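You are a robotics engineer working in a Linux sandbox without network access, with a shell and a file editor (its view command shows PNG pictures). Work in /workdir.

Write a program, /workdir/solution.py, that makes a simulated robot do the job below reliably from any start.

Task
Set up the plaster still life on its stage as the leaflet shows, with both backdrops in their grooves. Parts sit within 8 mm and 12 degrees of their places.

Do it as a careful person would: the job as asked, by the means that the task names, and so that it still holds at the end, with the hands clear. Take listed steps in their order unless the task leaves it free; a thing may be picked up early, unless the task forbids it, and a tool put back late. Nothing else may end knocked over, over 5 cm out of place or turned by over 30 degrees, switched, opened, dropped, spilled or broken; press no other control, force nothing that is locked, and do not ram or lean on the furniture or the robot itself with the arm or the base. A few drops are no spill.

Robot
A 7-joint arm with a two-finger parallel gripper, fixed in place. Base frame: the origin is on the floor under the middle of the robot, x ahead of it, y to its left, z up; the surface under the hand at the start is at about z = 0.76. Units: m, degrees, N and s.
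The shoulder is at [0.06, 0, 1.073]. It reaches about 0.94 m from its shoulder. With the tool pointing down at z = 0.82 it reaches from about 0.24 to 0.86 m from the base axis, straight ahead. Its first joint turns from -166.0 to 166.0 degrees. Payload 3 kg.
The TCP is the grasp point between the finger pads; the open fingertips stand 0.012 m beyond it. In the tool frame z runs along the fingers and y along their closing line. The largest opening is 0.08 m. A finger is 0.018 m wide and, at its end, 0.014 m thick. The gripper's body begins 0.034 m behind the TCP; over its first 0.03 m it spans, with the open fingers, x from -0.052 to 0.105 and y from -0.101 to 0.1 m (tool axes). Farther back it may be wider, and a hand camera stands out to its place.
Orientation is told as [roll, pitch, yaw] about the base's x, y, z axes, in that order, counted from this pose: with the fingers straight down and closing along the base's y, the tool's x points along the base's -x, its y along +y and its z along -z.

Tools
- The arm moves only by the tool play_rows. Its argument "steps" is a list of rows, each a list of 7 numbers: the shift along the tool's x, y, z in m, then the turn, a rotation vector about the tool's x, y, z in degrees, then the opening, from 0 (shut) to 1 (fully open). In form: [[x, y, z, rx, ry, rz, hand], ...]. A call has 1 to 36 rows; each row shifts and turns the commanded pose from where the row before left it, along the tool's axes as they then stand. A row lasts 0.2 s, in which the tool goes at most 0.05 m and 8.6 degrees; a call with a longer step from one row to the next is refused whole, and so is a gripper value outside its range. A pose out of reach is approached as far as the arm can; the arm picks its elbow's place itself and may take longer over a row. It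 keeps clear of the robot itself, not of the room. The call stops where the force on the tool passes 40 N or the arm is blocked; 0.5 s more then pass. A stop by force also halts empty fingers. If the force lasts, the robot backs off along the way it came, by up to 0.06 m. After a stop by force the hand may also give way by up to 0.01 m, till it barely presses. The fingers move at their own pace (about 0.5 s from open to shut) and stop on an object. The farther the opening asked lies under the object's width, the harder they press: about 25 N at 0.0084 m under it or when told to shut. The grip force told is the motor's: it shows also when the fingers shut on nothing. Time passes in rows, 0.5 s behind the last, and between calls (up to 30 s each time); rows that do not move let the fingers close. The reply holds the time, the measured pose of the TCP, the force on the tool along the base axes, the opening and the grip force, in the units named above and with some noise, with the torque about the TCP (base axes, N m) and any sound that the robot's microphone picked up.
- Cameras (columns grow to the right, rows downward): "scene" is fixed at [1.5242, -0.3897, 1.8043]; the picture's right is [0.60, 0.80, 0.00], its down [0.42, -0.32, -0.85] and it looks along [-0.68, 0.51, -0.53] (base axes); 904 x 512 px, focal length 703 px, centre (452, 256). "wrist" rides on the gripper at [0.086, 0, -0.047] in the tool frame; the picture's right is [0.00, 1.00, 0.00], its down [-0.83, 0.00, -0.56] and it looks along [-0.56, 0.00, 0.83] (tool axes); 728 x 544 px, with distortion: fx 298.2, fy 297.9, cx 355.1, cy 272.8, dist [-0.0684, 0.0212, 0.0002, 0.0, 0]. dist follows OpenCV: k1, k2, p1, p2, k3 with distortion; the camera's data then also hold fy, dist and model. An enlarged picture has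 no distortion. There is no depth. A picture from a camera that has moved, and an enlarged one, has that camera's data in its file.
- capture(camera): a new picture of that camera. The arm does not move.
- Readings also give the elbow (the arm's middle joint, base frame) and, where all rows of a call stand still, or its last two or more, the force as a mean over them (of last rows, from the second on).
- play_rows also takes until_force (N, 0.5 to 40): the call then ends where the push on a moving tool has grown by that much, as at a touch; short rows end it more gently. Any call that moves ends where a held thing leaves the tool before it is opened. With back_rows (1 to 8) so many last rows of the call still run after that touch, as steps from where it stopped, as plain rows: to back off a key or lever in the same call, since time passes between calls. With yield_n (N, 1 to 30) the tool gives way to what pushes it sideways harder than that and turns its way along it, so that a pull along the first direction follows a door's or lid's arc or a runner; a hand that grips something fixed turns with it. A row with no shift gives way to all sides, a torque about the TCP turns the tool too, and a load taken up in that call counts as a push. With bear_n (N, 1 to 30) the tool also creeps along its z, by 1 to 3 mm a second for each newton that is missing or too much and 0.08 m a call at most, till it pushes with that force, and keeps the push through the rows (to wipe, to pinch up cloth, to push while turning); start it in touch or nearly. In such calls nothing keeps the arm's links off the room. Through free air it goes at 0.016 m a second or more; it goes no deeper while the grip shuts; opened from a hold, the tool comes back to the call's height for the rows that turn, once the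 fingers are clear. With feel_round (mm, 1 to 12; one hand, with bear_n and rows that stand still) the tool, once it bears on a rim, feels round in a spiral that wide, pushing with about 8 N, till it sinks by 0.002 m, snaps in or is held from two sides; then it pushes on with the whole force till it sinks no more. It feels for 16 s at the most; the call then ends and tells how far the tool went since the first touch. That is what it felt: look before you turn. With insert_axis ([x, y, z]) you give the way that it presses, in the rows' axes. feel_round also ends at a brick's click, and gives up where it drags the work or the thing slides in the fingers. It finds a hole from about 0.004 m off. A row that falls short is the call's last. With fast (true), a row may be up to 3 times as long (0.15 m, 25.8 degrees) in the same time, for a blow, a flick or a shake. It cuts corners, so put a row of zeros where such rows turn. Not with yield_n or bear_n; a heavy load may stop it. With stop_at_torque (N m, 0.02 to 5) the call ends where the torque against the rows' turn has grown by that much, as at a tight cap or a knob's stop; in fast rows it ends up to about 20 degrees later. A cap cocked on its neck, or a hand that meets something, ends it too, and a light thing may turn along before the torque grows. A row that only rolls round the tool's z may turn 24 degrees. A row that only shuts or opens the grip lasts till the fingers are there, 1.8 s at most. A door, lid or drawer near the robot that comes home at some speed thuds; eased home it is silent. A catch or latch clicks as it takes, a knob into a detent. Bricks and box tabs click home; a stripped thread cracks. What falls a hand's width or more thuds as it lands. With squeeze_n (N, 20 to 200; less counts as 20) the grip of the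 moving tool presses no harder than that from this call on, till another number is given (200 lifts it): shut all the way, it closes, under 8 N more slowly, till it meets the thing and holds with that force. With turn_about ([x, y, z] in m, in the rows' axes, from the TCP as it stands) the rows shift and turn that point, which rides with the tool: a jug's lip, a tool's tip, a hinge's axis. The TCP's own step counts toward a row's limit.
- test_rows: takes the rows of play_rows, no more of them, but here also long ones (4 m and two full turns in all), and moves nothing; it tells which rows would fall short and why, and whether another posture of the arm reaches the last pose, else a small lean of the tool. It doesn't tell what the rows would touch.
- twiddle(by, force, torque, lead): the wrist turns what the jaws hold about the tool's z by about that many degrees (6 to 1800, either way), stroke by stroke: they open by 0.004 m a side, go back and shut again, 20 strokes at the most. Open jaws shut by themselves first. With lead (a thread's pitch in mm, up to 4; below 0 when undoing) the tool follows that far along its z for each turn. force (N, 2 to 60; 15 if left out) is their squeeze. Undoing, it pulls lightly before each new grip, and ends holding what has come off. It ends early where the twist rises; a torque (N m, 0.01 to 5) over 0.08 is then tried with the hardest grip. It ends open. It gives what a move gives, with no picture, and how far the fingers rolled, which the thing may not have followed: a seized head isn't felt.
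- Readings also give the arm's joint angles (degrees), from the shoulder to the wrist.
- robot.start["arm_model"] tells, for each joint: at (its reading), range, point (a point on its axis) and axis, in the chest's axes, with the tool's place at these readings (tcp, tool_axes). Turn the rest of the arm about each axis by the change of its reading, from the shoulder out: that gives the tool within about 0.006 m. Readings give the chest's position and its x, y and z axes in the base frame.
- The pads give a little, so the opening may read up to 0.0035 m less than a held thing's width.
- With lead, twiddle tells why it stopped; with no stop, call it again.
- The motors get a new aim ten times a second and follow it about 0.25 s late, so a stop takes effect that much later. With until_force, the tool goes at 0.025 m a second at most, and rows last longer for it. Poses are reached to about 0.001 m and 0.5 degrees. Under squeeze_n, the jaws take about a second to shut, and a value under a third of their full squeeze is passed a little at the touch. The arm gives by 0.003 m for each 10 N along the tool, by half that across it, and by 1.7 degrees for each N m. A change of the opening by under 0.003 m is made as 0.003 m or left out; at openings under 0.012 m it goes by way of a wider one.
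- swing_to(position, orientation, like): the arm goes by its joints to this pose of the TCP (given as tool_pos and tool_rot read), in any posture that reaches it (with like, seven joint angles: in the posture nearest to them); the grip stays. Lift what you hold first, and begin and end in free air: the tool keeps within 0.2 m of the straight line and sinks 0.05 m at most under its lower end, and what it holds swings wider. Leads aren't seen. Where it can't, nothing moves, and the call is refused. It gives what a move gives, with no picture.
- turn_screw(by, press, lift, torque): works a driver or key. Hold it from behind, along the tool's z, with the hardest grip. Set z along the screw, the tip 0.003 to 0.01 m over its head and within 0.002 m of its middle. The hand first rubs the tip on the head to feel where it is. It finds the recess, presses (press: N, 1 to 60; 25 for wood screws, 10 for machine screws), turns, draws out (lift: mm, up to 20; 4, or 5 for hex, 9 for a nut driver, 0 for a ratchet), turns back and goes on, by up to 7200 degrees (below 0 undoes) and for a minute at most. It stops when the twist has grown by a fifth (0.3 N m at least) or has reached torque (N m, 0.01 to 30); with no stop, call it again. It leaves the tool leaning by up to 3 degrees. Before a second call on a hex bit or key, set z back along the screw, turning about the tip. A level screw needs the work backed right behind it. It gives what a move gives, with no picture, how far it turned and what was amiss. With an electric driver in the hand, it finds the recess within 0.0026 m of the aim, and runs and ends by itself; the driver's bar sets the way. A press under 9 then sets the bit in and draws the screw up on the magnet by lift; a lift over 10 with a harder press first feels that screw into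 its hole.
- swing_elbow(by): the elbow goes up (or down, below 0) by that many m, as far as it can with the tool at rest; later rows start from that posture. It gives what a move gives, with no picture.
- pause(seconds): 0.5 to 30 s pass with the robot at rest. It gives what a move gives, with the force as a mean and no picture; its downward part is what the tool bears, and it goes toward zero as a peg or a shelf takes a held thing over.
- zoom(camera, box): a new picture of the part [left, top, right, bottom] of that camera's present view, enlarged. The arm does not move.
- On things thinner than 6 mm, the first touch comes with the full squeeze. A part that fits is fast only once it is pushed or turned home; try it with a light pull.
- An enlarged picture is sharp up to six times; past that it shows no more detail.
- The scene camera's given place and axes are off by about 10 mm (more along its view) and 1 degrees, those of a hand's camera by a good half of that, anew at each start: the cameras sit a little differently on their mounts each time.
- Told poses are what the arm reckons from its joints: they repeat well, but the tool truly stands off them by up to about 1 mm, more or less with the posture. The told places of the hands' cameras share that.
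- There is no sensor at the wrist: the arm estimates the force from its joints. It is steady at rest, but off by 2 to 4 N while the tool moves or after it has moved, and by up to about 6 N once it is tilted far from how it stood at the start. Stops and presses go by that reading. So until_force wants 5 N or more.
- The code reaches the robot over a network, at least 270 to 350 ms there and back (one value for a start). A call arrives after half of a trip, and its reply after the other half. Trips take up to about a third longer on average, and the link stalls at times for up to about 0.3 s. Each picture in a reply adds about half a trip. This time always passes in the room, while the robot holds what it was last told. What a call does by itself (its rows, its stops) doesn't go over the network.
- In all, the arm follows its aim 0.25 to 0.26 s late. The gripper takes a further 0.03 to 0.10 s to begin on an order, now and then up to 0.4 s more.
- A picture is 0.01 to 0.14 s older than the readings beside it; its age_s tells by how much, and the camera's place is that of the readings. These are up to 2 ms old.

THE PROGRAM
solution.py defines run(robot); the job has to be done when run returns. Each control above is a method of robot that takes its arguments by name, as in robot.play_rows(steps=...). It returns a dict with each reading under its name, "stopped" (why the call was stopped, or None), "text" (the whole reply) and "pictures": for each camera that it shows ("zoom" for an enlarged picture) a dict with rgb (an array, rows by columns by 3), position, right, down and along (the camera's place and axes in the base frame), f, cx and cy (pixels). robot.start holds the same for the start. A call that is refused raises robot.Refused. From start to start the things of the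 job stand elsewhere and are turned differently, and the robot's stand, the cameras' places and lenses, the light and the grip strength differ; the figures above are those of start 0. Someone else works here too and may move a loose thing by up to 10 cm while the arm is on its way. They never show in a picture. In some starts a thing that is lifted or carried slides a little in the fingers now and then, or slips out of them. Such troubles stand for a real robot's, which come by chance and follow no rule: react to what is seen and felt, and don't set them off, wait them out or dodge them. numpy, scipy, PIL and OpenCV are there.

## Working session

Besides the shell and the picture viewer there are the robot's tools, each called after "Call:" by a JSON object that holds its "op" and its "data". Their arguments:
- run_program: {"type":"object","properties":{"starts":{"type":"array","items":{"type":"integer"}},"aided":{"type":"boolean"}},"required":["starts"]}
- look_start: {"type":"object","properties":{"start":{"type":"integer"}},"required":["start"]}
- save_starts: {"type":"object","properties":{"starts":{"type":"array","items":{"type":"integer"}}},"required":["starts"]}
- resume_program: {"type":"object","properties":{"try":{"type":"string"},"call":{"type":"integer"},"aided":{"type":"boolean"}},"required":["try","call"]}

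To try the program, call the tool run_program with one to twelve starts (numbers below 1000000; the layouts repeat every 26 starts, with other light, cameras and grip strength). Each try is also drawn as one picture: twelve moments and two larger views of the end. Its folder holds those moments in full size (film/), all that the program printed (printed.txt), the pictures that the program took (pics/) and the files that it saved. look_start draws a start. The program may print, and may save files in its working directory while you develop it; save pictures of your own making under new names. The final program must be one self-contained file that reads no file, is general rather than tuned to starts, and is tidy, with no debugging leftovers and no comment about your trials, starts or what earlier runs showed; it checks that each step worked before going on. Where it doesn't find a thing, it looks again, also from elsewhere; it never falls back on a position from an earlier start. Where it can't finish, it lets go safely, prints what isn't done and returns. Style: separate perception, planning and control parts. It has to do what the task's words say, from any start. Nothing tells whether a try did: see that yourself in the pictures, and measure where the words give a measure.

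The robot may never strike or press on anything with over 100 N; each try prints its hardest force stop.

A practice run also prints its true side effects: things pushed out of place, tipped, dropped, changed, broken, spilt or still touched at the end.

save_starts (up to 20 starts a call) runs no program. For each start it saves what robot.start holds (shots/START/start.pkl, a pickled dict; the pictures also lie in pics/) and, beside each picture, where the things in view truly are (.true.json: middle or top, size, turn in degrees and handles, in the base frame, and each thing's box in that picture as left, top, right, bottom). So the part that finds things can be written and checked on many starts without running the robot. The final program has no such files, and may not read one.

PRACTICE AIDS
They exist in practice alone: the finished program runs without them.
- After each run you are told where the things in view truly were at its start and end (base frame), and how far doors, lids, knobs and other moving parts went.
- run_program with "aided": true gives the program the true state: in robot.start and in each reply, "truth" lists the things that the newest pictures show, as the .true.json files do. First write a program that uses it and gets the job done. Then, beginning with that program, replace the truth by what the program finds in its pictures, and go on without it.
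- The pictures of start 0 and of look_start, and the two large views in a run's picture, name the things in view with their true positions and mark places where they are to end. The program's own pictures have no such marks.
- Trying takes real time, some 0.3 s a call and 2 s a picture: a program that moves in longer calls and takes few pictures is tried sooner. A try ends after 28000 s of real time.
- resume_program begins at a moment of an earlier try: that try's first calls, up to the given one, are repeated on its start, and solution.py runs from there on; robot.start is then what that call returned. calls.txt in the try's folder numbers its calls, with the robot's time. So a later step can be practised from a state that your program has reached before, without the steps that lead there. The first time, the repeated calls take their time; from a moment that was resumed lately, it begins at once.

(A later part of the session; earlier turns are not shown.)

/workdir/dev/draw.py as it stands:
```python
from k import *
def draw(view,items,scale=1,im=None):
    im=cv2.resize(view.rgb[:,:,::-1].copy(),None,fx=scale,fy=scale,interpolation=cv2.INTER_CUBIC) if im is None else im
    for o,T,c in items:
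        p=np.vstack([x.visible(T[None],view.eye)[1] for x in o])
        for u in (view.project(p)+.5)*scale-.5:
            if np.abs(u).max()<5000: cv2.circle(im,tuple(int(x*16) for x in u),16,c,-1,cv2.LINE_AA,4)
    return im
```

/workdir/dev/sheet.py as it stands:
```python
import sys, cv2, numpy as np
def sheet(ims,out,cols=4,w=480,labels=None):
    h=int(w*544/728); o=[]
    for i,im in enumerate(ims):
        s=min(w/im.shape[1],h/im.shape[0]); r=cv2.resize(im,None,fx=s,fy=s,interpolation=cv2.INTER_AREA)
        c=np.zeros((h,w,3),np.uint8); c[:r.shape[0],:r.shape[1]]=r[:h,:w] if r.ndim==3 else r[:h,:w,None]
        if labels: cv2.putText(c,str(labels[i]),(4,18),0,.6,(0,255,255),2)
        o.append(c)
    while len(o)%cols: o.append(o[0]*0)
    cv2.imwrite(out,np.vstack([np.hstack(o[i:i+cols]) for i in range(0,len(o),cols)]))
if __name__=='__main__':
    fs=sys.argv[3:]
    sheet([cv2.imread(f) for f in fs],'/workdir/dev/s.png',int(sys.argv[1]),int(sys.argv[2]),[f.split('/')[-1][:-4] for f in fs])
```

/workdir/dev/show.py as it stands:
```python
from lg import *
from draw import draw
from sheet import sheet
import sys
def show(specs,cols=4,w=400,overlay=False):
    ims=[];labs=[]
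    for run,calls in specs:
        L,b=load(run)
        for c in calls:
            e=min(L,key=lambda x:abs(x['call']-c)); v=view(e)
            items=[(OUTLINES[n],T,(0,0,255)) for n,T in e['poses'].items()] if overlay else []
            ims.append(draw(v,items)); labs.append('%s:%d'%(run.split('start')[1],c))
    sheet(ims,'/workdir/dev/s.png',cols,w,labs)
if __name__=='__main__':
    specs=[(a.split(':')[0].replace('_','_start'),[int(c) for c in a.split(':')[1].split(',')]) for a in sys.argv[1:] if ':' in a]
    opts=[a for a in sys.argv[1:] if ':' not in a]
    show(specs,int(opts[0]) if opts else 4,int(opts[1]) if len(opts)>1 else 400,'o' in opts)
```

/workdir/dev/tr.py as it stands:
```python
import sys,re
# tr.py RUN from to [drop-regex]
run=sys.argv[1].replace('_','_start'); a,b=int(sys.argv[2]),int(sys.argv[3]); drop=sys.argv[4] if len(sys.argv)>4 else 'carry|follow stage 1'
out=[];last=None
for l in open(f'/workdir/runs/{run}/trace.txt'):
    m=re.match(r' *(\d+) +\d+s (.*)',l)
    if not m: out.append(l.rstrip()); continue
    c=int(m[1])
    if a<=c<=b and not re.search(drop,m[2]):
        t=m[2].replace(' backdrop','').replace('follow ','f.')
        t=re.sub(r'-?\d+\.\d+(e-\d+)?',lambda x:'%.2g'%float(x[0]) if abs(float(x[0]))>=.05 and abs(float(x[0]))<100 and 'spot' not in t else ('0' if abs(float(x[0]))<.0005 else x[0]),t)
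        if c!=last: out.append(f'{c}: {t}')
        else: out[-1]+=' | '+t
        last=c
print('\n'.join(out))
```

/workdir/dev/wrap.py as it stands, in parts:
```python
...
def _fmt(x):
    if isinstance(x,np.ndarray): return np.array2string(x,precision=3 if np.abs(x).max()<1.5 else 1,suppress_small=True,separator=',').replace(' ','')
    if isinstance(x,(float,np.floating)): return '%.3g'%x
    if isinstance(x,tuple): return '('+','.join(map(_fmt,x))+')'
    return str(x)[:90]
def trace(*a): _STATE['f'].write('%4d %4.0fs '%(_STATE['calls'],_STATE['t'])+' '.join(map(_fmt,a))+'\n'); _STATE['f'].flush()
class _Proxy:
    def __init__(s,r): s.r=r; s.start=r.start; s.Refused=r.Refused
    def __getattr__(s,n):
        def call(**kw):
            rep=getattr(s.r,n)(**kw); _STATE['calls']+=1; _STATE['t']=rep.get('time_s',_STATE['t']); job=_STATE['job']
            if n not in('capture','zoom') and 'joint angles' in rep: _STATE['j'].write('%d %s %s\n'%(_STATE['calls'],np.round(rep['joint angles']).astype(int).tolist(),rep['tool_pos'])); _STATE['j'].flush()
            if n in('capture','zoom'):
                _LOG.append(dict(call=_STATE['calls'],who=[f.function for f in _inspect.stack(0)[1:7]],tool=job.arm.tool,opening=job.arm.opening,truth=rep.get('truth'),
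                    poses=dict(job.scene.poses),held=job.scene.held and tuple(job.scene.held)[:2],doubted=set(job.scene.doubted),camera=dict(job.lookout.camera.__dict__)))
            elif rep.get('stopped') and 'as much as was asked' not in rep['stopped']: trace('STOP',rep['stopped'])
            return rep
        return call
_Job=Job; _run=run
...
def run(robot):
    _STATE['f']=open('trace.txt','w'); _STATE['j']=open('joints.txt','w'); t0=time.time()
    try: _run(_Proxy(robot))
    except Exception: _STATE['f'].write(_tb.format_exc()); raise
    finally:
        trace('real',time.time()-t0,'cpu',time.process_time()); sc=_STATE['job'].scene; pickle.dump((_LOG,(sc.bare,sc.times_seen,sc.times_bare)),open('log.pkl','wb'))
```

```bash
cd /workdir/dev; for s in 52 53 54 55 56 59 61 63 1 5 18 19; do echo "== $s"; python tr.py 027_$s 20 900 'follow|seat|spot|STEP|real' | cut -c1-250; done
```

```text
== 52
23: wish [-0.012,-0.011,0.] | stage pull 0.52 [-15.,-13,0.] 28 64
28: hooked -0.76 [1.8,-0.3,-0.7]
29: drawn None [3.3,2.9,1.1]
34: search stage 0.68 [-0.65,-1.1] | wish None
43: search board 0.4 [0.73,0.15] | plan wide True 2 [63.,0.,52.] 20 Transfer 20 0
51: grip wide 0.0036 0.004 [0.5,1.8,-0.6]
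52: carry 1.1 20 62
59: beside 12 True
63: dip -0.0395 -5.8 [3.1,1.,-2.]
65: down [1.1,-0.16,0.24] [3.2,-0.3,0.1]
72: placed wide (0,0)
76: plan narrow True 0.34 [-24,0.,43.] 10 Transfer 10 0
84: grip narrow 0.0036 0.004 [1.7,1.2,-0.1]
85: carry 0.062 10 70
86: DROP narrow 8 25 [0.27,0.55,0.98]
88: PRINT Setback: the arm was stopped: dropped by the drill.
97: loose narrow [np.float64(0), np.float64(0.59)] ([0.36,0.46,0.79],27)
101: plan narrow True 4.6 [-44,0.,59] 25 Pry 48 0
106: hook 0.0137 [4.1,2.7,3.2]
107: pried 0.0036 [3.8,1.7,-1.3]
108: INHAND off in tool [-0.4,-0.065,-1.4] tilt 64 64 | carry 0.39 25 88
114: beside 9.9 True
118: dip 0.41 0 [1.3,0.,-0.5]
120: dip 0.21 -5.5 [1.1,0.7,-2.3]
122: down [0.024,-0.055,0.4] [1.5,0.3,-0.3]
129: placed narrow (0,4e-06) | PRINT The still life is set up.
== 53
23: wish [-0.023,-0.03,0.] | stage pull 1.4 [-26,-33,0.] 28 47
28: hooked -1.1 [0.1,-2.1,2.3]
29: drawn None [5.1,2.9,5.]
34: search stage 0.78 [-0.9,-2.4] | wish [-0.023,-0.03,0.] | stage pull 0.25 [-35,-26,0.] 20 119
38: hooked -1.1 [0.,-2.,3.]
39: drawn None [0.8,-1.4,0.6]
44: search stage 0.82 [-1.4,-2.4] | wish [-0.017,-0.021,0.] | stage pull 1 [-19,-24,0.] 28 52
48: hooked -0.96 [1.3,-1.4,0.5]
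49: drawn None [2.6,1.6,4.6]
54: search stage 0.77 [-2.3,-3.5] | wish [-0.017,-0.021,0.] | stage pull 0.83 [-19,-24,0.] 28 55
58: hooked -0.86 [0.5,-1.,1.5]
59: drawn None [3.1,2.2,5.]
64: search stage 0.81 [-1.6,-1.8] | wish [-0.017,-0.021,0.] | stage pull 0.76 [-12,-29,0.] 28 57
68: hooked -1.1 [1.,-0.9,2.3]
69: drawn None [1.5,3.5,5.4]
74: search stage 0.78 [-2.1,-3.1] | wish [-0.01,-0.013,0.] | stage pull 0.65 [-12,-16,0.] 28 59
78: hooked -1.3 [-0.4,-1.5,2.5]
79: drawn None [3.9,2.6,4.1]
84: search stage 0.74 [-3.6,-4.4] | wish [-0.01,-0.013,0.] | stage pull 0.55 [-12,-16,0.] 28 62
88: hooked -1.5 [-0.4,-1.2,2.1]
89: drawn None [3.3,0.4,4.2]
94: search stage 0.82 [-1.1,-2.3] | wish None
100: plan wide True 0.23 [63.,0.,43.] 0 Transfer 0 0
108: grip wide 0.0037 0.004 [-0.5,0.6,1.]
109: carry 0 0 108
110: DROP wide 29 35 [0.4,0.52,1.1]
112: PRINT Setback: the arm was stopped: dropped by the drill.
121: loose wide [np.float64(0.07), np.float64(0.56)] ([0.51,0.49,0.78],0.45)
125: plan wide True 13 [-84.,0.,75.] 0 Pry 28 0
130: hook 0 [2.,-2.4,2.6]
132: pried 0 [1.7,-1.1,0.3] | PRINT Setback: the wide slipped out of the fingers.
141: loose wide [np.float64(0.05), np.float64(0.54)] ([0.51,0.51,0.78],0.42)
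145: plan wide True 12 [56.,0.,75.] 0 Pry 28 0
150: hook 0 [1.1,-2.1,1.5]
152: pried 0 [1.3,-2.,0.8] | PRINT Setback: the wide slipped out of the fingers.
161: loose wide [np.float64(0.14), np.float64(0.53)] ([0.5,0.53,0.78],0.091)
165: plan wide True 11 [84.,0.,72.] 0 Pry 27 0
170: hook 0 [1.6,-1.9,2.3]
172: pried 0 [1.6,-1.,-0.1] | PRINT Setback: the wide slipped out of the fingers.
174: PRINT Not done: wide, narrow.
== 54
23: wish None
27: plan wide True 1.7 [-21.,0.,43.] 0 Transfer 0 0
33: grip wide 0.0036 0.004 [1.9,1.6,0.9]
34: carry 0 0 69
35: DROP wide 10 38 [0.011,0.73,1]
37: PRINT Setback: the arm was stopped: dropped by the drill.
46: loose wide [np.float64(0.13), np.float64(0.29)] ([-0.009,0.72,0.85],70)
52: loose narrow [np.float64(0.21)] ([0.061,0.69,0.83],90) | loose wide [np.float64(0.1), np.float64(0.41)] ([-0.012,0.72,0.84],77)
62: loose wide [np.float64(0.19), np.float64(0.24)] ([-0.012,0.71,0.84],83)
76: plan wide True 2.4 [42.,0.,52.] 10 Transfer 17 0
84: grip wide 0.0036 0.004 [1.3,2.6,1.7]
85: carry 0.6 10 58
92: beside 12 True
96: dip 0.6 -6.1 [2.1,1.3,0.5]
98: down [0.24,-0.84,0.54] [2.7,-2.7,4.4]
105: placed wide (0,0) | PRINT The still life is set up.
== 55
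23: wish None
27: plan wide True 1.2 [63.,0.,52.] 20 Transfer 20 0
35: grip wide 0.0038 0.004 [1.3,-0.2,-1.3]
36: carry 0.26 20 66
37: DROP wide 15 27 [0.24,0.71,0.99]
39: PRINT Setback: the arm was stopped: dropped by the drill.
48: loose wide [np.float64(0), np.float64(0.49)] ([0.3,0.77,0.8],33)
52: hindrance wide narrow
56: plan narrow False 0.068 [-24,0.,43.] 0 Transfer 0 0
64: grip narrow 0.0037 0.004 [0.6,1.3,-1.4]
65: carry 0 0 95
69: beside 12 True
73: dip 0.87 -5.8 [0.9,0.4,-0.1]
75: down [-0.009,0.33,0.36] [0.1,0.,1.7]
82: placed narrow (0,0)
86: hindrance wide narrow
90: plan narrow False 0.068 [-24,0.,43.] 0 Transfer 0 0
98: grip narrow 0.0037 0.004 [0.5,1.5,-1.7]
99: carry 0 0 95
103: beside 12 True
107: dip 0.092 0.2 [0.3,0.1,-0.8]
109: dip 0.53 -0.2 [0.4,-0.1,0.3]
111: dip -0.28 -5.5 [2.2,-1.4,-0.3]
113: down [-0.25,0.11,0.73] [0.,-2.,5.1]
120: placed narrow (0,0)
124: hindrance wide narrow
128: plan narrow False 0.068 [-24,0.,43.] 0 Transfer 0 0
136: grip narrow 0.0037 0.004 [2.9,0.2,-1.3]
137: carry 0 0 96
141: beside 12 True
145: dip 0.59 -0.1 [2.,-0.8,-1.5]
147: dip -0.25 -5 [-1.,-0.3,-1.5]
149: down [-0.072,0.14,0.97] [1.7,0.2,0.]
156: placed narrow (0,0)
160: hindrance wide narrow
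164: plan narrow False 0.068 [-24,0.,43.] 0 Transfer 0 0
172: grip narrow 0.0037 0.004 [0.2,1.6,0.5]
173: carry 0 0 96
177: beside 12 True
181: dip 0.12 -5.8 [0.8,0.2,-1.4]
183: down [-0.41,1,1.2] [1.2,1.1,2.7]
190: placed narrow (0,0)
194: hindrance wide narrow
198: plan narrow False 0.068 [-24,0.,43.] 0 Transfer 0 0
206: grip narrow 0.0037 0.004 [-0.7,2.1,1.2]
207: carry 0 0 96
211: beside 12 True
215: dip -0.0434 -5.8 [3.,1.6,-1.]
217: down [-0.34,0.5,0.54] [1.2,2.2,-0.6]
224: placed narrow (0,0)
228: hindrance wide narrow
232: plan narrow False 0.068 [-24,0.,43.] 0 Transfer 0 0
240: grip narrow 0.0037 0.004 [0.3,1.1,-1.1]
241: carry 0 0 96
245: beside 12 True
249: dip 0.84 -0.5 [0.9,-0.4,0.7]
251: dip 0.34 -5.3 [1.1,0.2,0.1]
253: down [0.13,0.18,0.81] [-1.9,-1.7,0.7]
260: placed narrow (0,0)
264: hindrance wide narrow
268: plan narrow False 0.068 [-24,0.,43.] 0 Transfer 0 0
276: grip narrow 0.0037 0.004 [0.7,1.9,-1.]
277: carry 0 0 96
281: beside 12 True
285: dip 0.48 -6 [1.9,0.2,1.2]
287: down [-0.21,0.61,0.74] [0.9,1.1,1.6]
294: placed narrow (0,0)
298: hindrance wide narrow
302: plan narrow False 0.068 [-24,0.,43.] 0 Transfer 0 0
310: grip narrow 0.0037 0.004 [2.5,0.4,-0.8]
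311: carry 0 0 97
315: beside 12 True
319: dip 0.0438 0.1 [1.7,-0.9,1.4]
321: dip 0.33 -6 [0.,0.9,0.9]
323: down [0.3,0.67,1.3] [0.3,0.,0.]
330: placed narrow (0,0)
334: hindrance wide narrow
338: plan narrow False 0.068 [-24,0.,43.] 0 Transfer 0 0
346: grip narrow 0.0037 0.004 [0.3,0.8,0.3]
347: carry 0 0 97
351: beside 12 True
354: dip 0.0063 -5.4 [-0.3,0.,0.8]
356: down [-0.26,0.47,0.66] [0.1,0.6,-1.3]
363: placed narrow (0,0)
367: hindrance wide narrow
371: plan narrow False 0.068 [-24,0.,43.] 0 Transfer 0 0
379: grip narrow 0.0037 0.004 [0.2,1.1,1.]
380: carry 0 0 97
384: beside 12 True
388: dip 0.78 -6.2 [0.7,-0.1,0.1]
390: down [0.53,0.22,0.75] [0.3,1.1,1.4]
397: placed narrow (0,0)
401: hindrance wide narrow
405: plan narrow False 0.068 [-24,0.,43.] 0 Transfer 0 0
413: grip narrow 0.0037 0.004 [1.6,0.9,-0.1]
414: carry 0 0 97
418: beside 12 True
422: dip 0.69 -5.7 [-0.2,1.5,0.5]
424: down [0.54,0.28,1.1] [0.,0.6,2.]
431: placed narrow (0,0)
435: hindrance wide narrow
439: plan narrow False 0.068 [-24,0.,43.] 0 Transfer 0 0
447: grip narrow 0.0037 0.004 [-0.7,-0.4,1.5]
448: carry 0 0 97
452: beside 12 True
456: dip 0.49 -0.1 [-0.7,-1.1,-0.2]
458: dip 0.23 -5.9 [0.3,2.5,0.7]
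460: down [0.59,0.17,0.63] [0.3,0.7,2.2]
467: placed narrow (6e-16,0)
471: hindrance wide narrow
475: plan narrow False 0.068 [-24,0.,43.] 0 Transfer 0 0
483: grip narrow 0.0037 0.004 [-0.1,-0.5,-1.]
484: carry 0 0 97
488: beside 12 True
492: dip 0.23 0 [2.7,0.3,1.4]
494: dip -0.46 -5.9 [2.5,2.,3.]
496: down [-0.025,0.35,0.34] [0.,0.7,2.4]
503: placed narrow (0,0)
507: hindrance wide narrow
511: plan narrow False 0.068 [-24,0.,43.] 0 Transfer 0 0
519: grip narrow 0.0037 0.004 [-1.5,1.2,-0.9]
520: carry 0 0 97
524: beside 12 True
528: dip 0.63 -6.6 [1.3,1.9,-0.2]
530: down [-0.16,0.71,1.2] [0.7,0.3,0.2]
537: placed narrow (0,0)
541: hindrance wide narrow
545: plan narrow False 0.068 [-24,0.,43.] 0 Transfer 0 0
551: grip narrow 0.0037 0.004 [-0.2,0.8,-0.6]
552: carry 0 0 98
556: beside 12 True
560: dip 0.1 0.3 [2.1,-0.3,1.]
562: dip -0.12 -6 [1.1,1.,1.]
564: down [0.22,-0.22,0.83] [0.8,0.,0.6]
571: placed narrow (0,0)
575: hindrance wide narrow
579: plan narrow False 0.068 [-24,0.,43.] 0 Transfer 0 0
587: grip narrow 0.0037 0.004 [0.6,-0.5,1.4]
588: carry 0 0 98
592: beside 12 True
596: dip 0.063 0.3 [1.,0.5,0.2]
598: dip 0.12 -5.3 [-0.9,1.3,0.5]
600: down [-0.19,0.78,1.3] [2.8,0.1,1.2]
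607: placed narrow (0,0)
611: hindrance wide narrow
615: plan narrow False 0.068 [-24,0.,43.] 0 Transfer 0 0
623: grip narrow 0.0037 0.004 [2.1,1.9,2.]
624: carry 0 0 98
628: beside 16 True
632: dip 0.63 -3.4 [0.5,1.2,0.7]
634: dip 0.41 -3.6 [0.,-1.,1.4]
636: dip 0.0315 -3.6 [1.7,-0.5,1.9]
637: carry 0 0 98
641: beside 12 True
645: dip -0.39 -6.1 [-0.9,-0.9,0.2]
647: down [-0.1,0.092,0.77] [1.3,-0.2,2.7]
654: placed narrow (0,0)
658: hindrance wide narrow
662: plan narrow False 0.068 [-24,0.,43.] 0 Transfer 0 0
670: grip narrow 0.0037 0.004 [-0.4,0.4,-0.6]
671: carry 0 0 98
675: beside 12 True
679: dip 0.12 0.2 [0.5,0.5,0.5]
681: dip 0.089 -5.6 [2.2,-0.6,-0.2]
683: down [-0.4,0.49,0.56] [0.3,-1.8,0.8]
690: placed narrow (0,0)
694: hindrance wide narrow
698: plan narrow False 0.068 [-24,0.,43.] 0 Transfer 0 0
704: grip narrow 0.0037 0.004 [0.1,1.5,-0.7]
705: carry 0 0 98
709: beside 12 True
713: dip 0.84 -5.9 [-1.4,1.7,-0.3]
715: down [-0.21,0.5,0.59] [2.7,0.7,2.3]
722: placed narrow (0,0)
726: hindrance wide narrow
730: plan narrow False 0.068 [-24,0.,43.] 0 Transfer 0 0
738: grip narrow 0.0037 0.004 [-0.7,1.4,-0.2]
739: carry 0 0 98
743: beside 12 True
747: dip -0.19 0 [0.9,-1.,1.7]
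749: dip 0.57 -6.3 [-2.5,0.6,-1.1]
751: down [0.24,0.36,0.99] [0.6,1.4,0.]
758: placed narrow (0,0)
762: hindrance wide narrow
766: plan narrow False 0.068 [-24,0.,43.] 0 Transfer 0 0
774: grip narrow 0.0037 0.004 [-0.7,2.3,1.3]
775: carry 0 0 99
779: beside 12 True
783: dip 0.072 -6.2 [0.,1.9,0.7]
785: down [-0.35,0.55,1.1] [1.3,0.8,1.]
792: placed narrow (0,0)
796: hindrance wide narrow
800: plan narrow False 0.068 [-24,0.,43.] 0 Transfer 0 0
807: grip narrow 0.0037 0.004 [0.7,-1.9,0.3]
808: carry 0 0 99
812: beside 12 True
816: dip 0.54 -6.2 [2.2,0.9,0.7]
818: down [-0.12,0.12,0.41] [-0.4,3.9,1.]
825: placed narrow (0,0)
829: hindrance wide narrow
833: plan narrow False 0.068 [-24,0.,43.] 0 Transfer 0 0
841: grip narrow 0.0037 0.004 [-1.2,1.6,-0.4]
842: carry 0 0 99
847: beside 12 True
851: dip 1 -6.4 [1.,2.7,1.5]
853: down [0.23,0.68,0.91] [-0.4,0.6,1.7]
860: placed narrow (0,0)
864: hindrance wide narrow
868: plan narrow False 0.068 [-24,0.,43.] 0 Transfer 0 0
875: grip narrow 0.0037 0.004 [-0.2,3.8,2.2]
876: carry 0 0 99
880: beside 12 True
884: dip 0.36 -0.3 [1.,1.,-0.9]
886: dip 0.34 -6.9 [-1.6,1.8,-0.4]
888: down [-0.07,0.27,1.4] [0.9,2.7,2.7]
895: placed narrow (0,0)
899: hindrance wide narrow
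== 56
23: wish None
27: plan wide True 0.23 [63.,0.,43.] 0 Transfer 0 0
35: grip wide 0.0038 0.004 [-1.,3.,-0.3]
36: carry 0 0 119
37: DROP wide 26 36 [0.18,0.59,1.1]
39: PRINT Setback: the arm was stopped: dropped by the drill.
52: search board 0.39 [-0.36,1.5] | loose wide [np.float64(0), np.float64(0.49)] ([0.2,0.64,0.82],52)
56: plan wide True 2.9 [21.,0.,43.] 0 Transfer 38 0
63: grip wide 0.0038 0.004 [0.3,0.,-0.9]
64: carry 0 0 106
70: beside 12 True
74: dip -0.34 -6.5 [-1.8,0.4,-1.4]
76: down [0.23,-0.29,0.15] [-1.,0.3,-0.3]
83: placed wide (0,0) | PRINT The still life is set up.
== 59
23: wish None
27: plan wide True 1.2 [63.,0.,52.] 20 Transfer 20 0
35: grip wide 0.0036 0.004 [-1.4,1.3,0.4]
36: carry 0.26 20 66
37: DROP wide 20 28 [0.33,0.69,0.99]
39: PRINT Setback: the arm was stopped: dropped by the drill.
48: loose wide [np.float64(0.02), np.float64(0.51)] ([0.38,0.72,0.81],30)
52: plan wide True 17 [101.7,0.,71.] 60 Pry 28 0
57: hook 0 [-2.5,1.3,1.2]
60: pried 0 [-1.9,-0.5,0.2] | PRINT Setback: the wide slipped out of the fingers.
69: loose wide [np.float64(0), np.float64(0.52)] ([0.41,0.69,0.81],15)
73: plan wide True 6.9 [23,0.,59] 25 Pry 31 0
79: hook 0.0224 [2.2,2.7,12]
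81: pried 0.0036 [-1.3,1.1,-0.2]
82: INHAND off in tool [5.8,0.1,-11] tilt 138 46 | carry 0.76 25 59
88: beside 7.9 True
92: dip -0.65 -0.2 [-0.9,0.5,0.8]
94: dip 0.41 -0.7 [-2.9,-0.3,2.7]
96: dip -0.0284 -5.5 [-1.2,-2.1,0.7]
98: down [0.93,-0.13,-0.25] [-1.1,-2.3,3.]
105: placed wide (0.00603,3.4)
109: plan wide True 1.3 [-63.,0.,52.] 20 Transfer 23 0
117: grip wide 0.0036 0.004 [-1.7,-1.2,0.2]
118: carry 0.26 20 66
122: beside 12 True
125: dip 0.11 0.1 [-2.9,-0.6,1.4]
127: dip 0.00731 -6.1 [-2.4,1.5,0.2]
129: down [-0.75,0.2,0.39] [-3.1,-0.7,4.7]
136: placed wide (0,0) | PRINT The still life is set up.
== 61
23: wish None
27: plan wide True 0.23 [63.,0.,43.] 0 Transfer 0 0
35: grip wide 0.004 0.004 [1.4,0.5,-0.5]
36: carry 0 0 105
42: beside 12 True
46: dip -0.47 -5.8 [0.3,0.1,-1.9]
48: down [0.11,-0.085,0.34] [-0.9,-0.5,0.4]
55: placed wide (0,0)
59: plan narrow True 0.068 [-24,0.,43.] 0 Transfer 0 0
67: grip narrow 0.0036 0.004 [1.4,0.7,-0.9]
68: carry 0 0 129
69: DROP narrow 11 24 [0.59,0.2,0.97]
71: PRINT Setback: the arm was stopped: dropped by the drill.
80: loose narrow [np.float64(0), np.float64(0.05), np.float64(0.63)] ([0.64,0.24,0.78],1.7)
84: hindrance narrow None | PRINT Setback: there is no way to move the narrow.
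94: hindrance narrow None | PRINT Setback: there is no way to move the narrow.
104: hindrance narrow None | PRINT Setback: there is no way to move the narrow. | PRINT Not done: narrow.
== 63
23: wish None
27: plan wide True 0.23 [63.,0.,43.] 0 Transfer 0 0
35: grip wide 0.0037 0.004 [1.9,2.1,2.5]
36: carry 0 0 135
42: beside 12 True
46: dip 0.11 -6.5 [1.5,1.2,0.6]
48: down [-0.24,-0.7,0.11] [-0.9,1.,1.2]
55: placed wide (0,0)
59: plan narrow True 0.068 [-24,0.,43.] 0 Transfer 0 0
67: grip narrow 0.0036 0.004 [0.8,2.5,0.3]
68: carry 0 0 111
69: STOP stopped in row 5: the held thing left the tool; the commanded pose is now the measured one | DROP narrow 21 34 [0.51,0.33,0.98]
70: PRINT Setback: the arm was stopped: dropped by the drill.
89: loose narrow [np.float64(0.18), np.float64(0.45)] ([0.51,0.33,0.84],91)
93: plan narrow True 0.1 [-24,0.,43.] 0 Transfer 7.6 0
99: grip narrow 0.0036 0.004 [1.4,2.6,-0.4]
100: carry 0 0 111
106: beside 12 True
110: dip 0.095 -6.3 [-0.1,1.,-0.9]
112: down [0.27,0.084,0.034] [1.1,0.5,0.]
119: placed narrow (0,4e-06) | PRINT The still life is set up.
== 1
23: wish [-0.023,-0.03,0.] | stage pull 1.5 [-26,-33,0.] 28 47
28: hooked -0.46 [-0.7,-1.1,-0.1]
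29: drawn None [1.9,4.6,6.2]
34: search stage 0.62 [-1.3,-2.2] | wish [-0.023,-0.03,0.] | stage pull 1.2 [-17,-40,0.] 28 49
39: hooked -0.76 [-2.,0.8,3.3]
40: drawn None [1.2,7.3,7.7]
45: search stage 0.64 [-2.4,-3.9] | wish [-0.017,-0.021,0.] | stage pull 0.93 [-19,-24,0.] 28 54
50: hooked -0.76 [-1.9,1.2,2.]
51: drawn None [0.8,2.5,6.2]
56: search stage 0.64 [-1.1,-1.8] | wish [-0.017,-0.021,0.] | stage pull 0.85 [-19,-24,0.] 28 55
60: hooked -0.96 [-3.7,-0.6,0.8]
61: drawn None [-0.5,3.2,5.9]
66: search stage 0.66 [-1.6,-2.] | wish [-0.017,-0.021,0.] | stage pull 0.75 [-19,-24,0.] 28 57
70: hooked -0.46 [-2.1,-1.4,2.5]
71: drawn None [-0.6,0.7,5.7]
76: search stage 0.64 [-1.2,-1.4] | wish [-0.01,-0.013,0.] | stage pull 0.68 [-12,-16,0.] 28 58
80: hooked -0.56 [-2.7,0.,1.5]
81: drawn None [-0.4,2.6,5.1]
86: search stage 0.65 [-1.3,-1.8] | wish [-0.01,-0.013,0.] | stage pull 0.62 [-12,-16,0.] 28 60
90: hooked -0.56 [-0.9,-1.2,4.7]
91: drawn None [-0.1,2.5,3.5]
96: search stage 0.64 [-0.95,-1.3] | wish [-0.01,-0.013,0.] | stage pull 0.58 [-12,-16,0.] 28 61
100: hooked -0.96 [-2.7,-0.1,3.]
101: drawn None [0.2,2.3,5.4]
106: search stage 0.64 [-0.99,-1.1]
111: plan wide True 0.23 [63.,0.,43.] 0 Transfer 0 0
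119: grip wide 0.0038 0.004 [0.5,2.8,0.1]
120: carry 0 0 107
121: DROP wide 6 35 [0.08,0.67,1]
123: PRINT Setback: the arm was stopped: dropped by the drill.
132: loose wide [np.float64(0.03), np.float64(0.52)] ([0.14,0.7,0.79],10)
136: hindrance wide None | PRINT Setback: there is no way to move the wide.
146: hindrance wide None | PRINT Setback: there is no way to move the wide.
156: hindrance wide None | PRINT Setback: there is no way to move the wide. | PRINT Not done: wide, narrow.
== 5
23: wish [-0.032,-0.037,0.] | stage pull 0.25 [-34,-40,0.] 20 102
28: hooked -1.3 [-0.1,2.8,-0.4]
29: drawn None [0.1,2.7,-1.6]
34: search stage 0.73 [0.009,-0.8] | wish [-0.025,-0.029,0.] | stage pull 0.25 [-27,-32,0.] 20 103
38: hooked -0.72 [-0.9,1.9,0.3]
39: drawn None [-1.4,1.9,-0.2]
44: search stage 0.72 [0.62,-0.78] | wish [-0.025,-0.029,0.] | stage pull 0.25 [-27,-32,0.] 20 103
48: hooked -1.1 [-0.4,2.4,0.]
49: drawn None [0.,3.,-1.7]
54: search stage 0.72 [0.33,-0.98] | wish [-0.025,-0.029,0.] | stage pull 0.25 [-27,-32,0.] 20 103
59: hooked -0.71 [-1.5,2.6,-0.3]
60: drawn None [-0.7,1.6,-0.7]
65: search stage 0.74 [-0.5,-2.4] | wish [-0.025,-0.029,0.] | stage pull 0.25 [-27,-32,0.] 20 104
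69: hooked -1.1 [-1.4,3.3,-0.7]
70: drawn None [-1.,2.5,-2.9]
75: search stage 0.73 [0.18,-1.1] | wish [-0.025,-0.029,0.] | stage pull 0.25 [-27,-32,0.] 20 104
79: hooked -0.92 [-2.,1.9,0.7]
80: drawn None [-0.6,3.3,-1.4]
85: search stage 0.73 [0.53,-1] | wish [-0.025,-0.029,0.] | stage pull 0.25 [-27,-32,0.] 20 104
89: hooked -1.2 [-1.3,1.9,-0.2]
90: drawn None [-0.2,3.4,-1.]
95: search stage 0.73 [0.4,-0.76] | wish [-0.025,-0.029,0.] | stage pull 0.25 [-27,-32,0.] 20 104
100: hooked -0.41 [-1.3,1.8,-0.4]
101: drawn None [-2.7,2.9,-1.5]
106: search stage 0.73 [-0.2,-1.9]
111: plan wide True 0.23 [63.,0.,43.] 0 Transfer 0 0
119: grip wide 0.0038 0.004 [-0.2,4.4,-0.7]
120: carry 0 0 95
126: beside 12 True
130: dip -0.28 -6.1 [-1.4,2.3,-2.3]
132: down [0.34,-0.074,0.98] [-1.9,0.6,0.]
139: placed wide (0,0)
143: plan narrow True 2 [-24,0.,52.] 20 Transfer 20 0
151: grip narrow 0.0038 0.004 [-1.7,4.4,-1.2]
152: carry 1.2 20 54
153: DROP narrow 17 29 [0.52,0.64,0.99]
155: PRINT Setback: the arm was stopped: dropped by the drill.
164: loose narrow [np.float64(0), np.float64(0.65)] ([0.67,0.69,0.78],12)
168: hindrance narrow None | PRINT Setback: there is no way to move the narrow.
178: hindrance narrow None | PRINT Setback: there is no way to move the narrow.
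188: hindrance narrow None | PRINT Setback: there is no way to move the narrow. | PRINT Not done: narrow.
== 18
23: wish [-0.02,-0.032,0.] | stage pull 0.25 [-22,-36,0.] 20 100
28: hooked -1.1 [-0.4,-2.,1.5]
29: drawn None [0.2,-1.1,-0.3]
34: search stage 0.72 [-3.2,-6.9] | wish [-0.014,-0.023,0.] | stage pull 0.25 [-16,-26,0.] 20 102
38: hooked -0.92 [-0.7,-2.5,1.8]
39: drawn None [2.1,0.1,1.3]
44: search stage 0.69 [-3.3,-6.1] | wish [-0.014,-0.023,0.] | stage pull 0.25 [-16,-26,0.] 20 104
48: hooked -0.82 [0.7,-1.6,1.3]
49: drawn None [1.8,0.9,3.6]
54: search stage 0.72 [-4.5,-9.8] | wish [-0.008,-0.014,0.] | stage pull 0.25 [-10,-17.,0.] 20 106
58: hooked -0.52 [0.4,-2.9,2.4]
59: drawn None [3.1,3.6,3.1]
64: search stage 0.7 [-3.6,-5.6] | wish None
69: plan wide True 0.23 [63.,0.,43.] 0 Transfer 0 0
77: grip wide 0.0038 0.004 [0.8,0.,-0.6]
78: carry 0 0 99
79: DROP wide 23 34 [0.23,0.66,1.1]
81: PRINT Setback: the arm was stopped: dropped by the drill.
90: loose wide [np.float64(0), np.float64(0.08)] ([0.19,0.45,0.78],9.5)
96: loose wide [np.float64(0.01), np.float64(0.1)] ([0.44,0.48,0.87],89)
102: loose wide [np.float64(0.08), np.float64(0.02)] ([0.47,0.58,0.85],90)
108: loose wide [np.float64(0), np.float64(0.11)] ([0.19,0.45,0.88],76)
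114: loose wide [np.float64(0.05)] ([0.32,0.49,0.87],79)
120: loose wide [np.float64(0), np.float64(0.11)] ([0.17,0.86,0.83],90)
126: loose wide [np.float64(0), np.float64(0.04)] ([0.056,0.54,0.83],44)
132: loose wide [np.float64(0.32), np.float64(0.14)] ([0.47,0.58,0.85],90)
138: loose wide [np.float64(0.14), np.float64(0.12)] ([0.47,0.58,0.85],90)
144: loose wide [np.float64(0), np.float64(0.04)] ([0.54,0.43,0.84],46)
150: loose wide [np.float64(0), np.float64(0.28)] ([0.25,0.85,0.83],96)
156: loose wide [np.float64(0)] ([0.42,0.65,0.84],52)
162: loose wide [np.float64(0), np.float64(0.22)] ([0.15,0.86,0.84],77)
168: loose wide [np.float64(0), np.float64(0)] ([0.079,0.77,0.85],90) | PRINT Gave up: the wide was not found. | PRINT Not done: wide, narrow.
== 19
23: wish [-0.02,-0.018,0.] | stage pull 0.25 [-23.,-21,0.] 20 108
28: hooked -0.41 [0.3,0.1,0.8]
29: drawn None [0.,2.4,-0.2]
34: search stage 0.76 [-2.3,-2.6] | wish [-0.02,-0.018,0.] | stage pull 0.25 [-23,-21,0.] 20 109
38: hooked -0.32 [1.2,0.9,-0.3]
39: drawn None [0.6,0.,0.1]
44: search stage 0.72 [-1.3,-2.8] | wish [-0.02,-0.018,0.] | stage pull 0.25 [-23,-21,0.] 20 109
48: hooked -0.42 [1.,-0.5,0.8]
49: drawn None [1.6,1.,-0.4]
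54: search stage 0.72 [-0.6,-2.1] | wish [-0.02,-0.018,0.] | stage pull 0.25 [-23,-21,0.] 20 109
59: hooked -0.61 [0.7,1.7,-0.7]
60: drawn None [0.5,0.7,-0.7]
65: search stage 0.75 [-1.4,-1.6] | wish [-0.02,-0.018,0.] | stage pull 0.25 [-23,-21,0.] 20 110
69: hooked -0.32 [0.5,0.3,1.1]
70: drawn None [1.,1.7,-1.3]
75: search stage 0.72 [-1.,-2.4] | wish [-0.012,-0.011,0.] | stage pull 0.25 [-15,-13,0.] 20 111
79: hooked -0.42 [0.5,1.4,0.3]
80: drawn None [2.4,4.2,1.8]
85: search stage 0.72 [-0.8,-2.7] | wish [-0.012,-0.011,0.] | stage pull 0.25 [-15,-13,0.] 20 111
90: hooked -0.71 [-1.1,0.7,-0.2]
91: drawn None [2.7,2.9,3.2]
96: search stage 0.77 [-2.4,-2.7] | wish [-0.012,-0.011,0.] | stage pull 0.25 [-15,-14,0.] 20 111
100: hooked -0.52 [0.,1.2,0.1]
101: drawn None [0.7,3.6,2.1]
106: search stage 0.76 [-0.23,-1.3]
111: plan wide True 0.8 [-63.,0.,43.] 0 Transfer 0 0
120: grip wide 0.0036 0.004 [1.,3.3,-0.3]
121: carry 0.6 0 58
125: beside 12 True
129: dip 0.68 -6.4 [0.5,1.7,-0.2]
131: down [0.098,0.025,-0.024] [0.8,1.9,4.9]
138: placed wide (0,0)
142: plan narrow True 0.068 [-24,0.,43.] 0 Transfer 0 0
150: grip narrow 0.0036 0.004 [0.5,3.6,0.1]
151: carry 0 0 96
152: DROP narrow 22 25 [0.52,0.5,0.97]
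154: PRINT Setback: the arm was stopped: dropped by the drill.
163: loose narrow [np.float64(0), np.float64(0.7)] ([0.5,0.64,0.79],25)
167: hindrance narrow wide
171: plan wide False 0.65 [-63.,0.,43.] 0 Transfer 0 0
179: grip wide 0.0036 0.004 [0.7,0.4,1.2]
180: carry 0 0 105
186: beside 13 True
190: dip 0.22 -0.4 [0.6,1.1,2.1]
192: dip 0.31 -6.3 [0.7,5.,0.7]
194: down [-0.75,0.42,-0.32] [1.1,1.2,2.8]
201: placed wide (0,0)
205: hindrance wide narrow
209: plan narrow False 7 [16,0.,72.] 0 Pry 19 0
214: hook 0 [-0.1,0.6,2.5]
216: pried 0 [0.7,1.,0.3] | PRINT Setback: the narrow slipped out of the fingers.
225: loose narrow [np.float64(0), np.float64(0)] ([0.54,0.5,0.84],90)
231: loose narrow [np.float64(0), np.float64(0), np.float64(0.07)] ([0.49,0.64,0.78],6.3)
237: loose narrow [np.float64(0), np.float64(0)] ([0.54,0.5,0.84],90)
243: loose narrow [np.float64(0), np.float64(0.35)] ([0.47,0.64,0.82],59)
253: loose narrow [np.float64(0), np.float64(0), np.float64(0.14)] ([0.49,0.64,0.78],12)
259: loose narrow [np.float64(0), np.float64(0.14)] ([0.49,0.64,0.78],5.3)
265: loose narrow [np.float64(0), np.float64(0.21)] ([0.5,0.64,0.77],8.4)
271: loose narrow [np.float64(0), np.float64(0), np.float64(0)] ([0.53,0.51,0.84],90)
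277: loose narrow [np.float64(0), np.float64(0.32)] ([0.5,0.64,0.77],8.8)
283: loose narrow [] False
287: loose narrow [] False
293: loose narrow [np.float64(0), np.float64(0), np.float64(0.18)] ([0.5,0.64,0.77],8.8)
299: loose narrow [np.float64(0), np.float64(0)] ([0.54,0.5,0.84],90)
305: loose narrow [np.float64(0), np.float64(0), np.float64(0.11)] ([0.5,0.64,0.77],8.2)
311: loose narrow [np.float64(0), np.float64(0), np.float64(0.12)] ([0.5,0.64,0.77],11)
317: loose narrow [np.float64(0), np.float64(0.23)] ([0.5,0.64,0.77],8.7)
323: loose narrow [] False | PRINT Gave up: the narrow was not found. | PRINT Not done: wide, narrow.
```

```bash
cd /workdir/dev; python - <<'E'
s=open('wrap.py').read()
s=s.replace("            return rep\n        return call","            if _STATE['t']>CAP: trace('CAP'); raise _Cap()\n            return rep\n        return call")
s=s.replace("class _Proxy:","CAP=1700\nclass _Cap(Exception): pass\nclass _Proxy:")
s=s.replace("    except Exception: _STATE","    except _Cap: pass\n    except Exception: _STATE")
s=s.replace("    if isinstance(x,tuple)","    if isinstance(x,(tuple,list))")
open('wrap.py','w').write(s)
E
python show.py 027_1:130 027_55:46 027_61:78 027_5:162 027_19:161 027_53:119 3 620
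```

```text
(no output)
```

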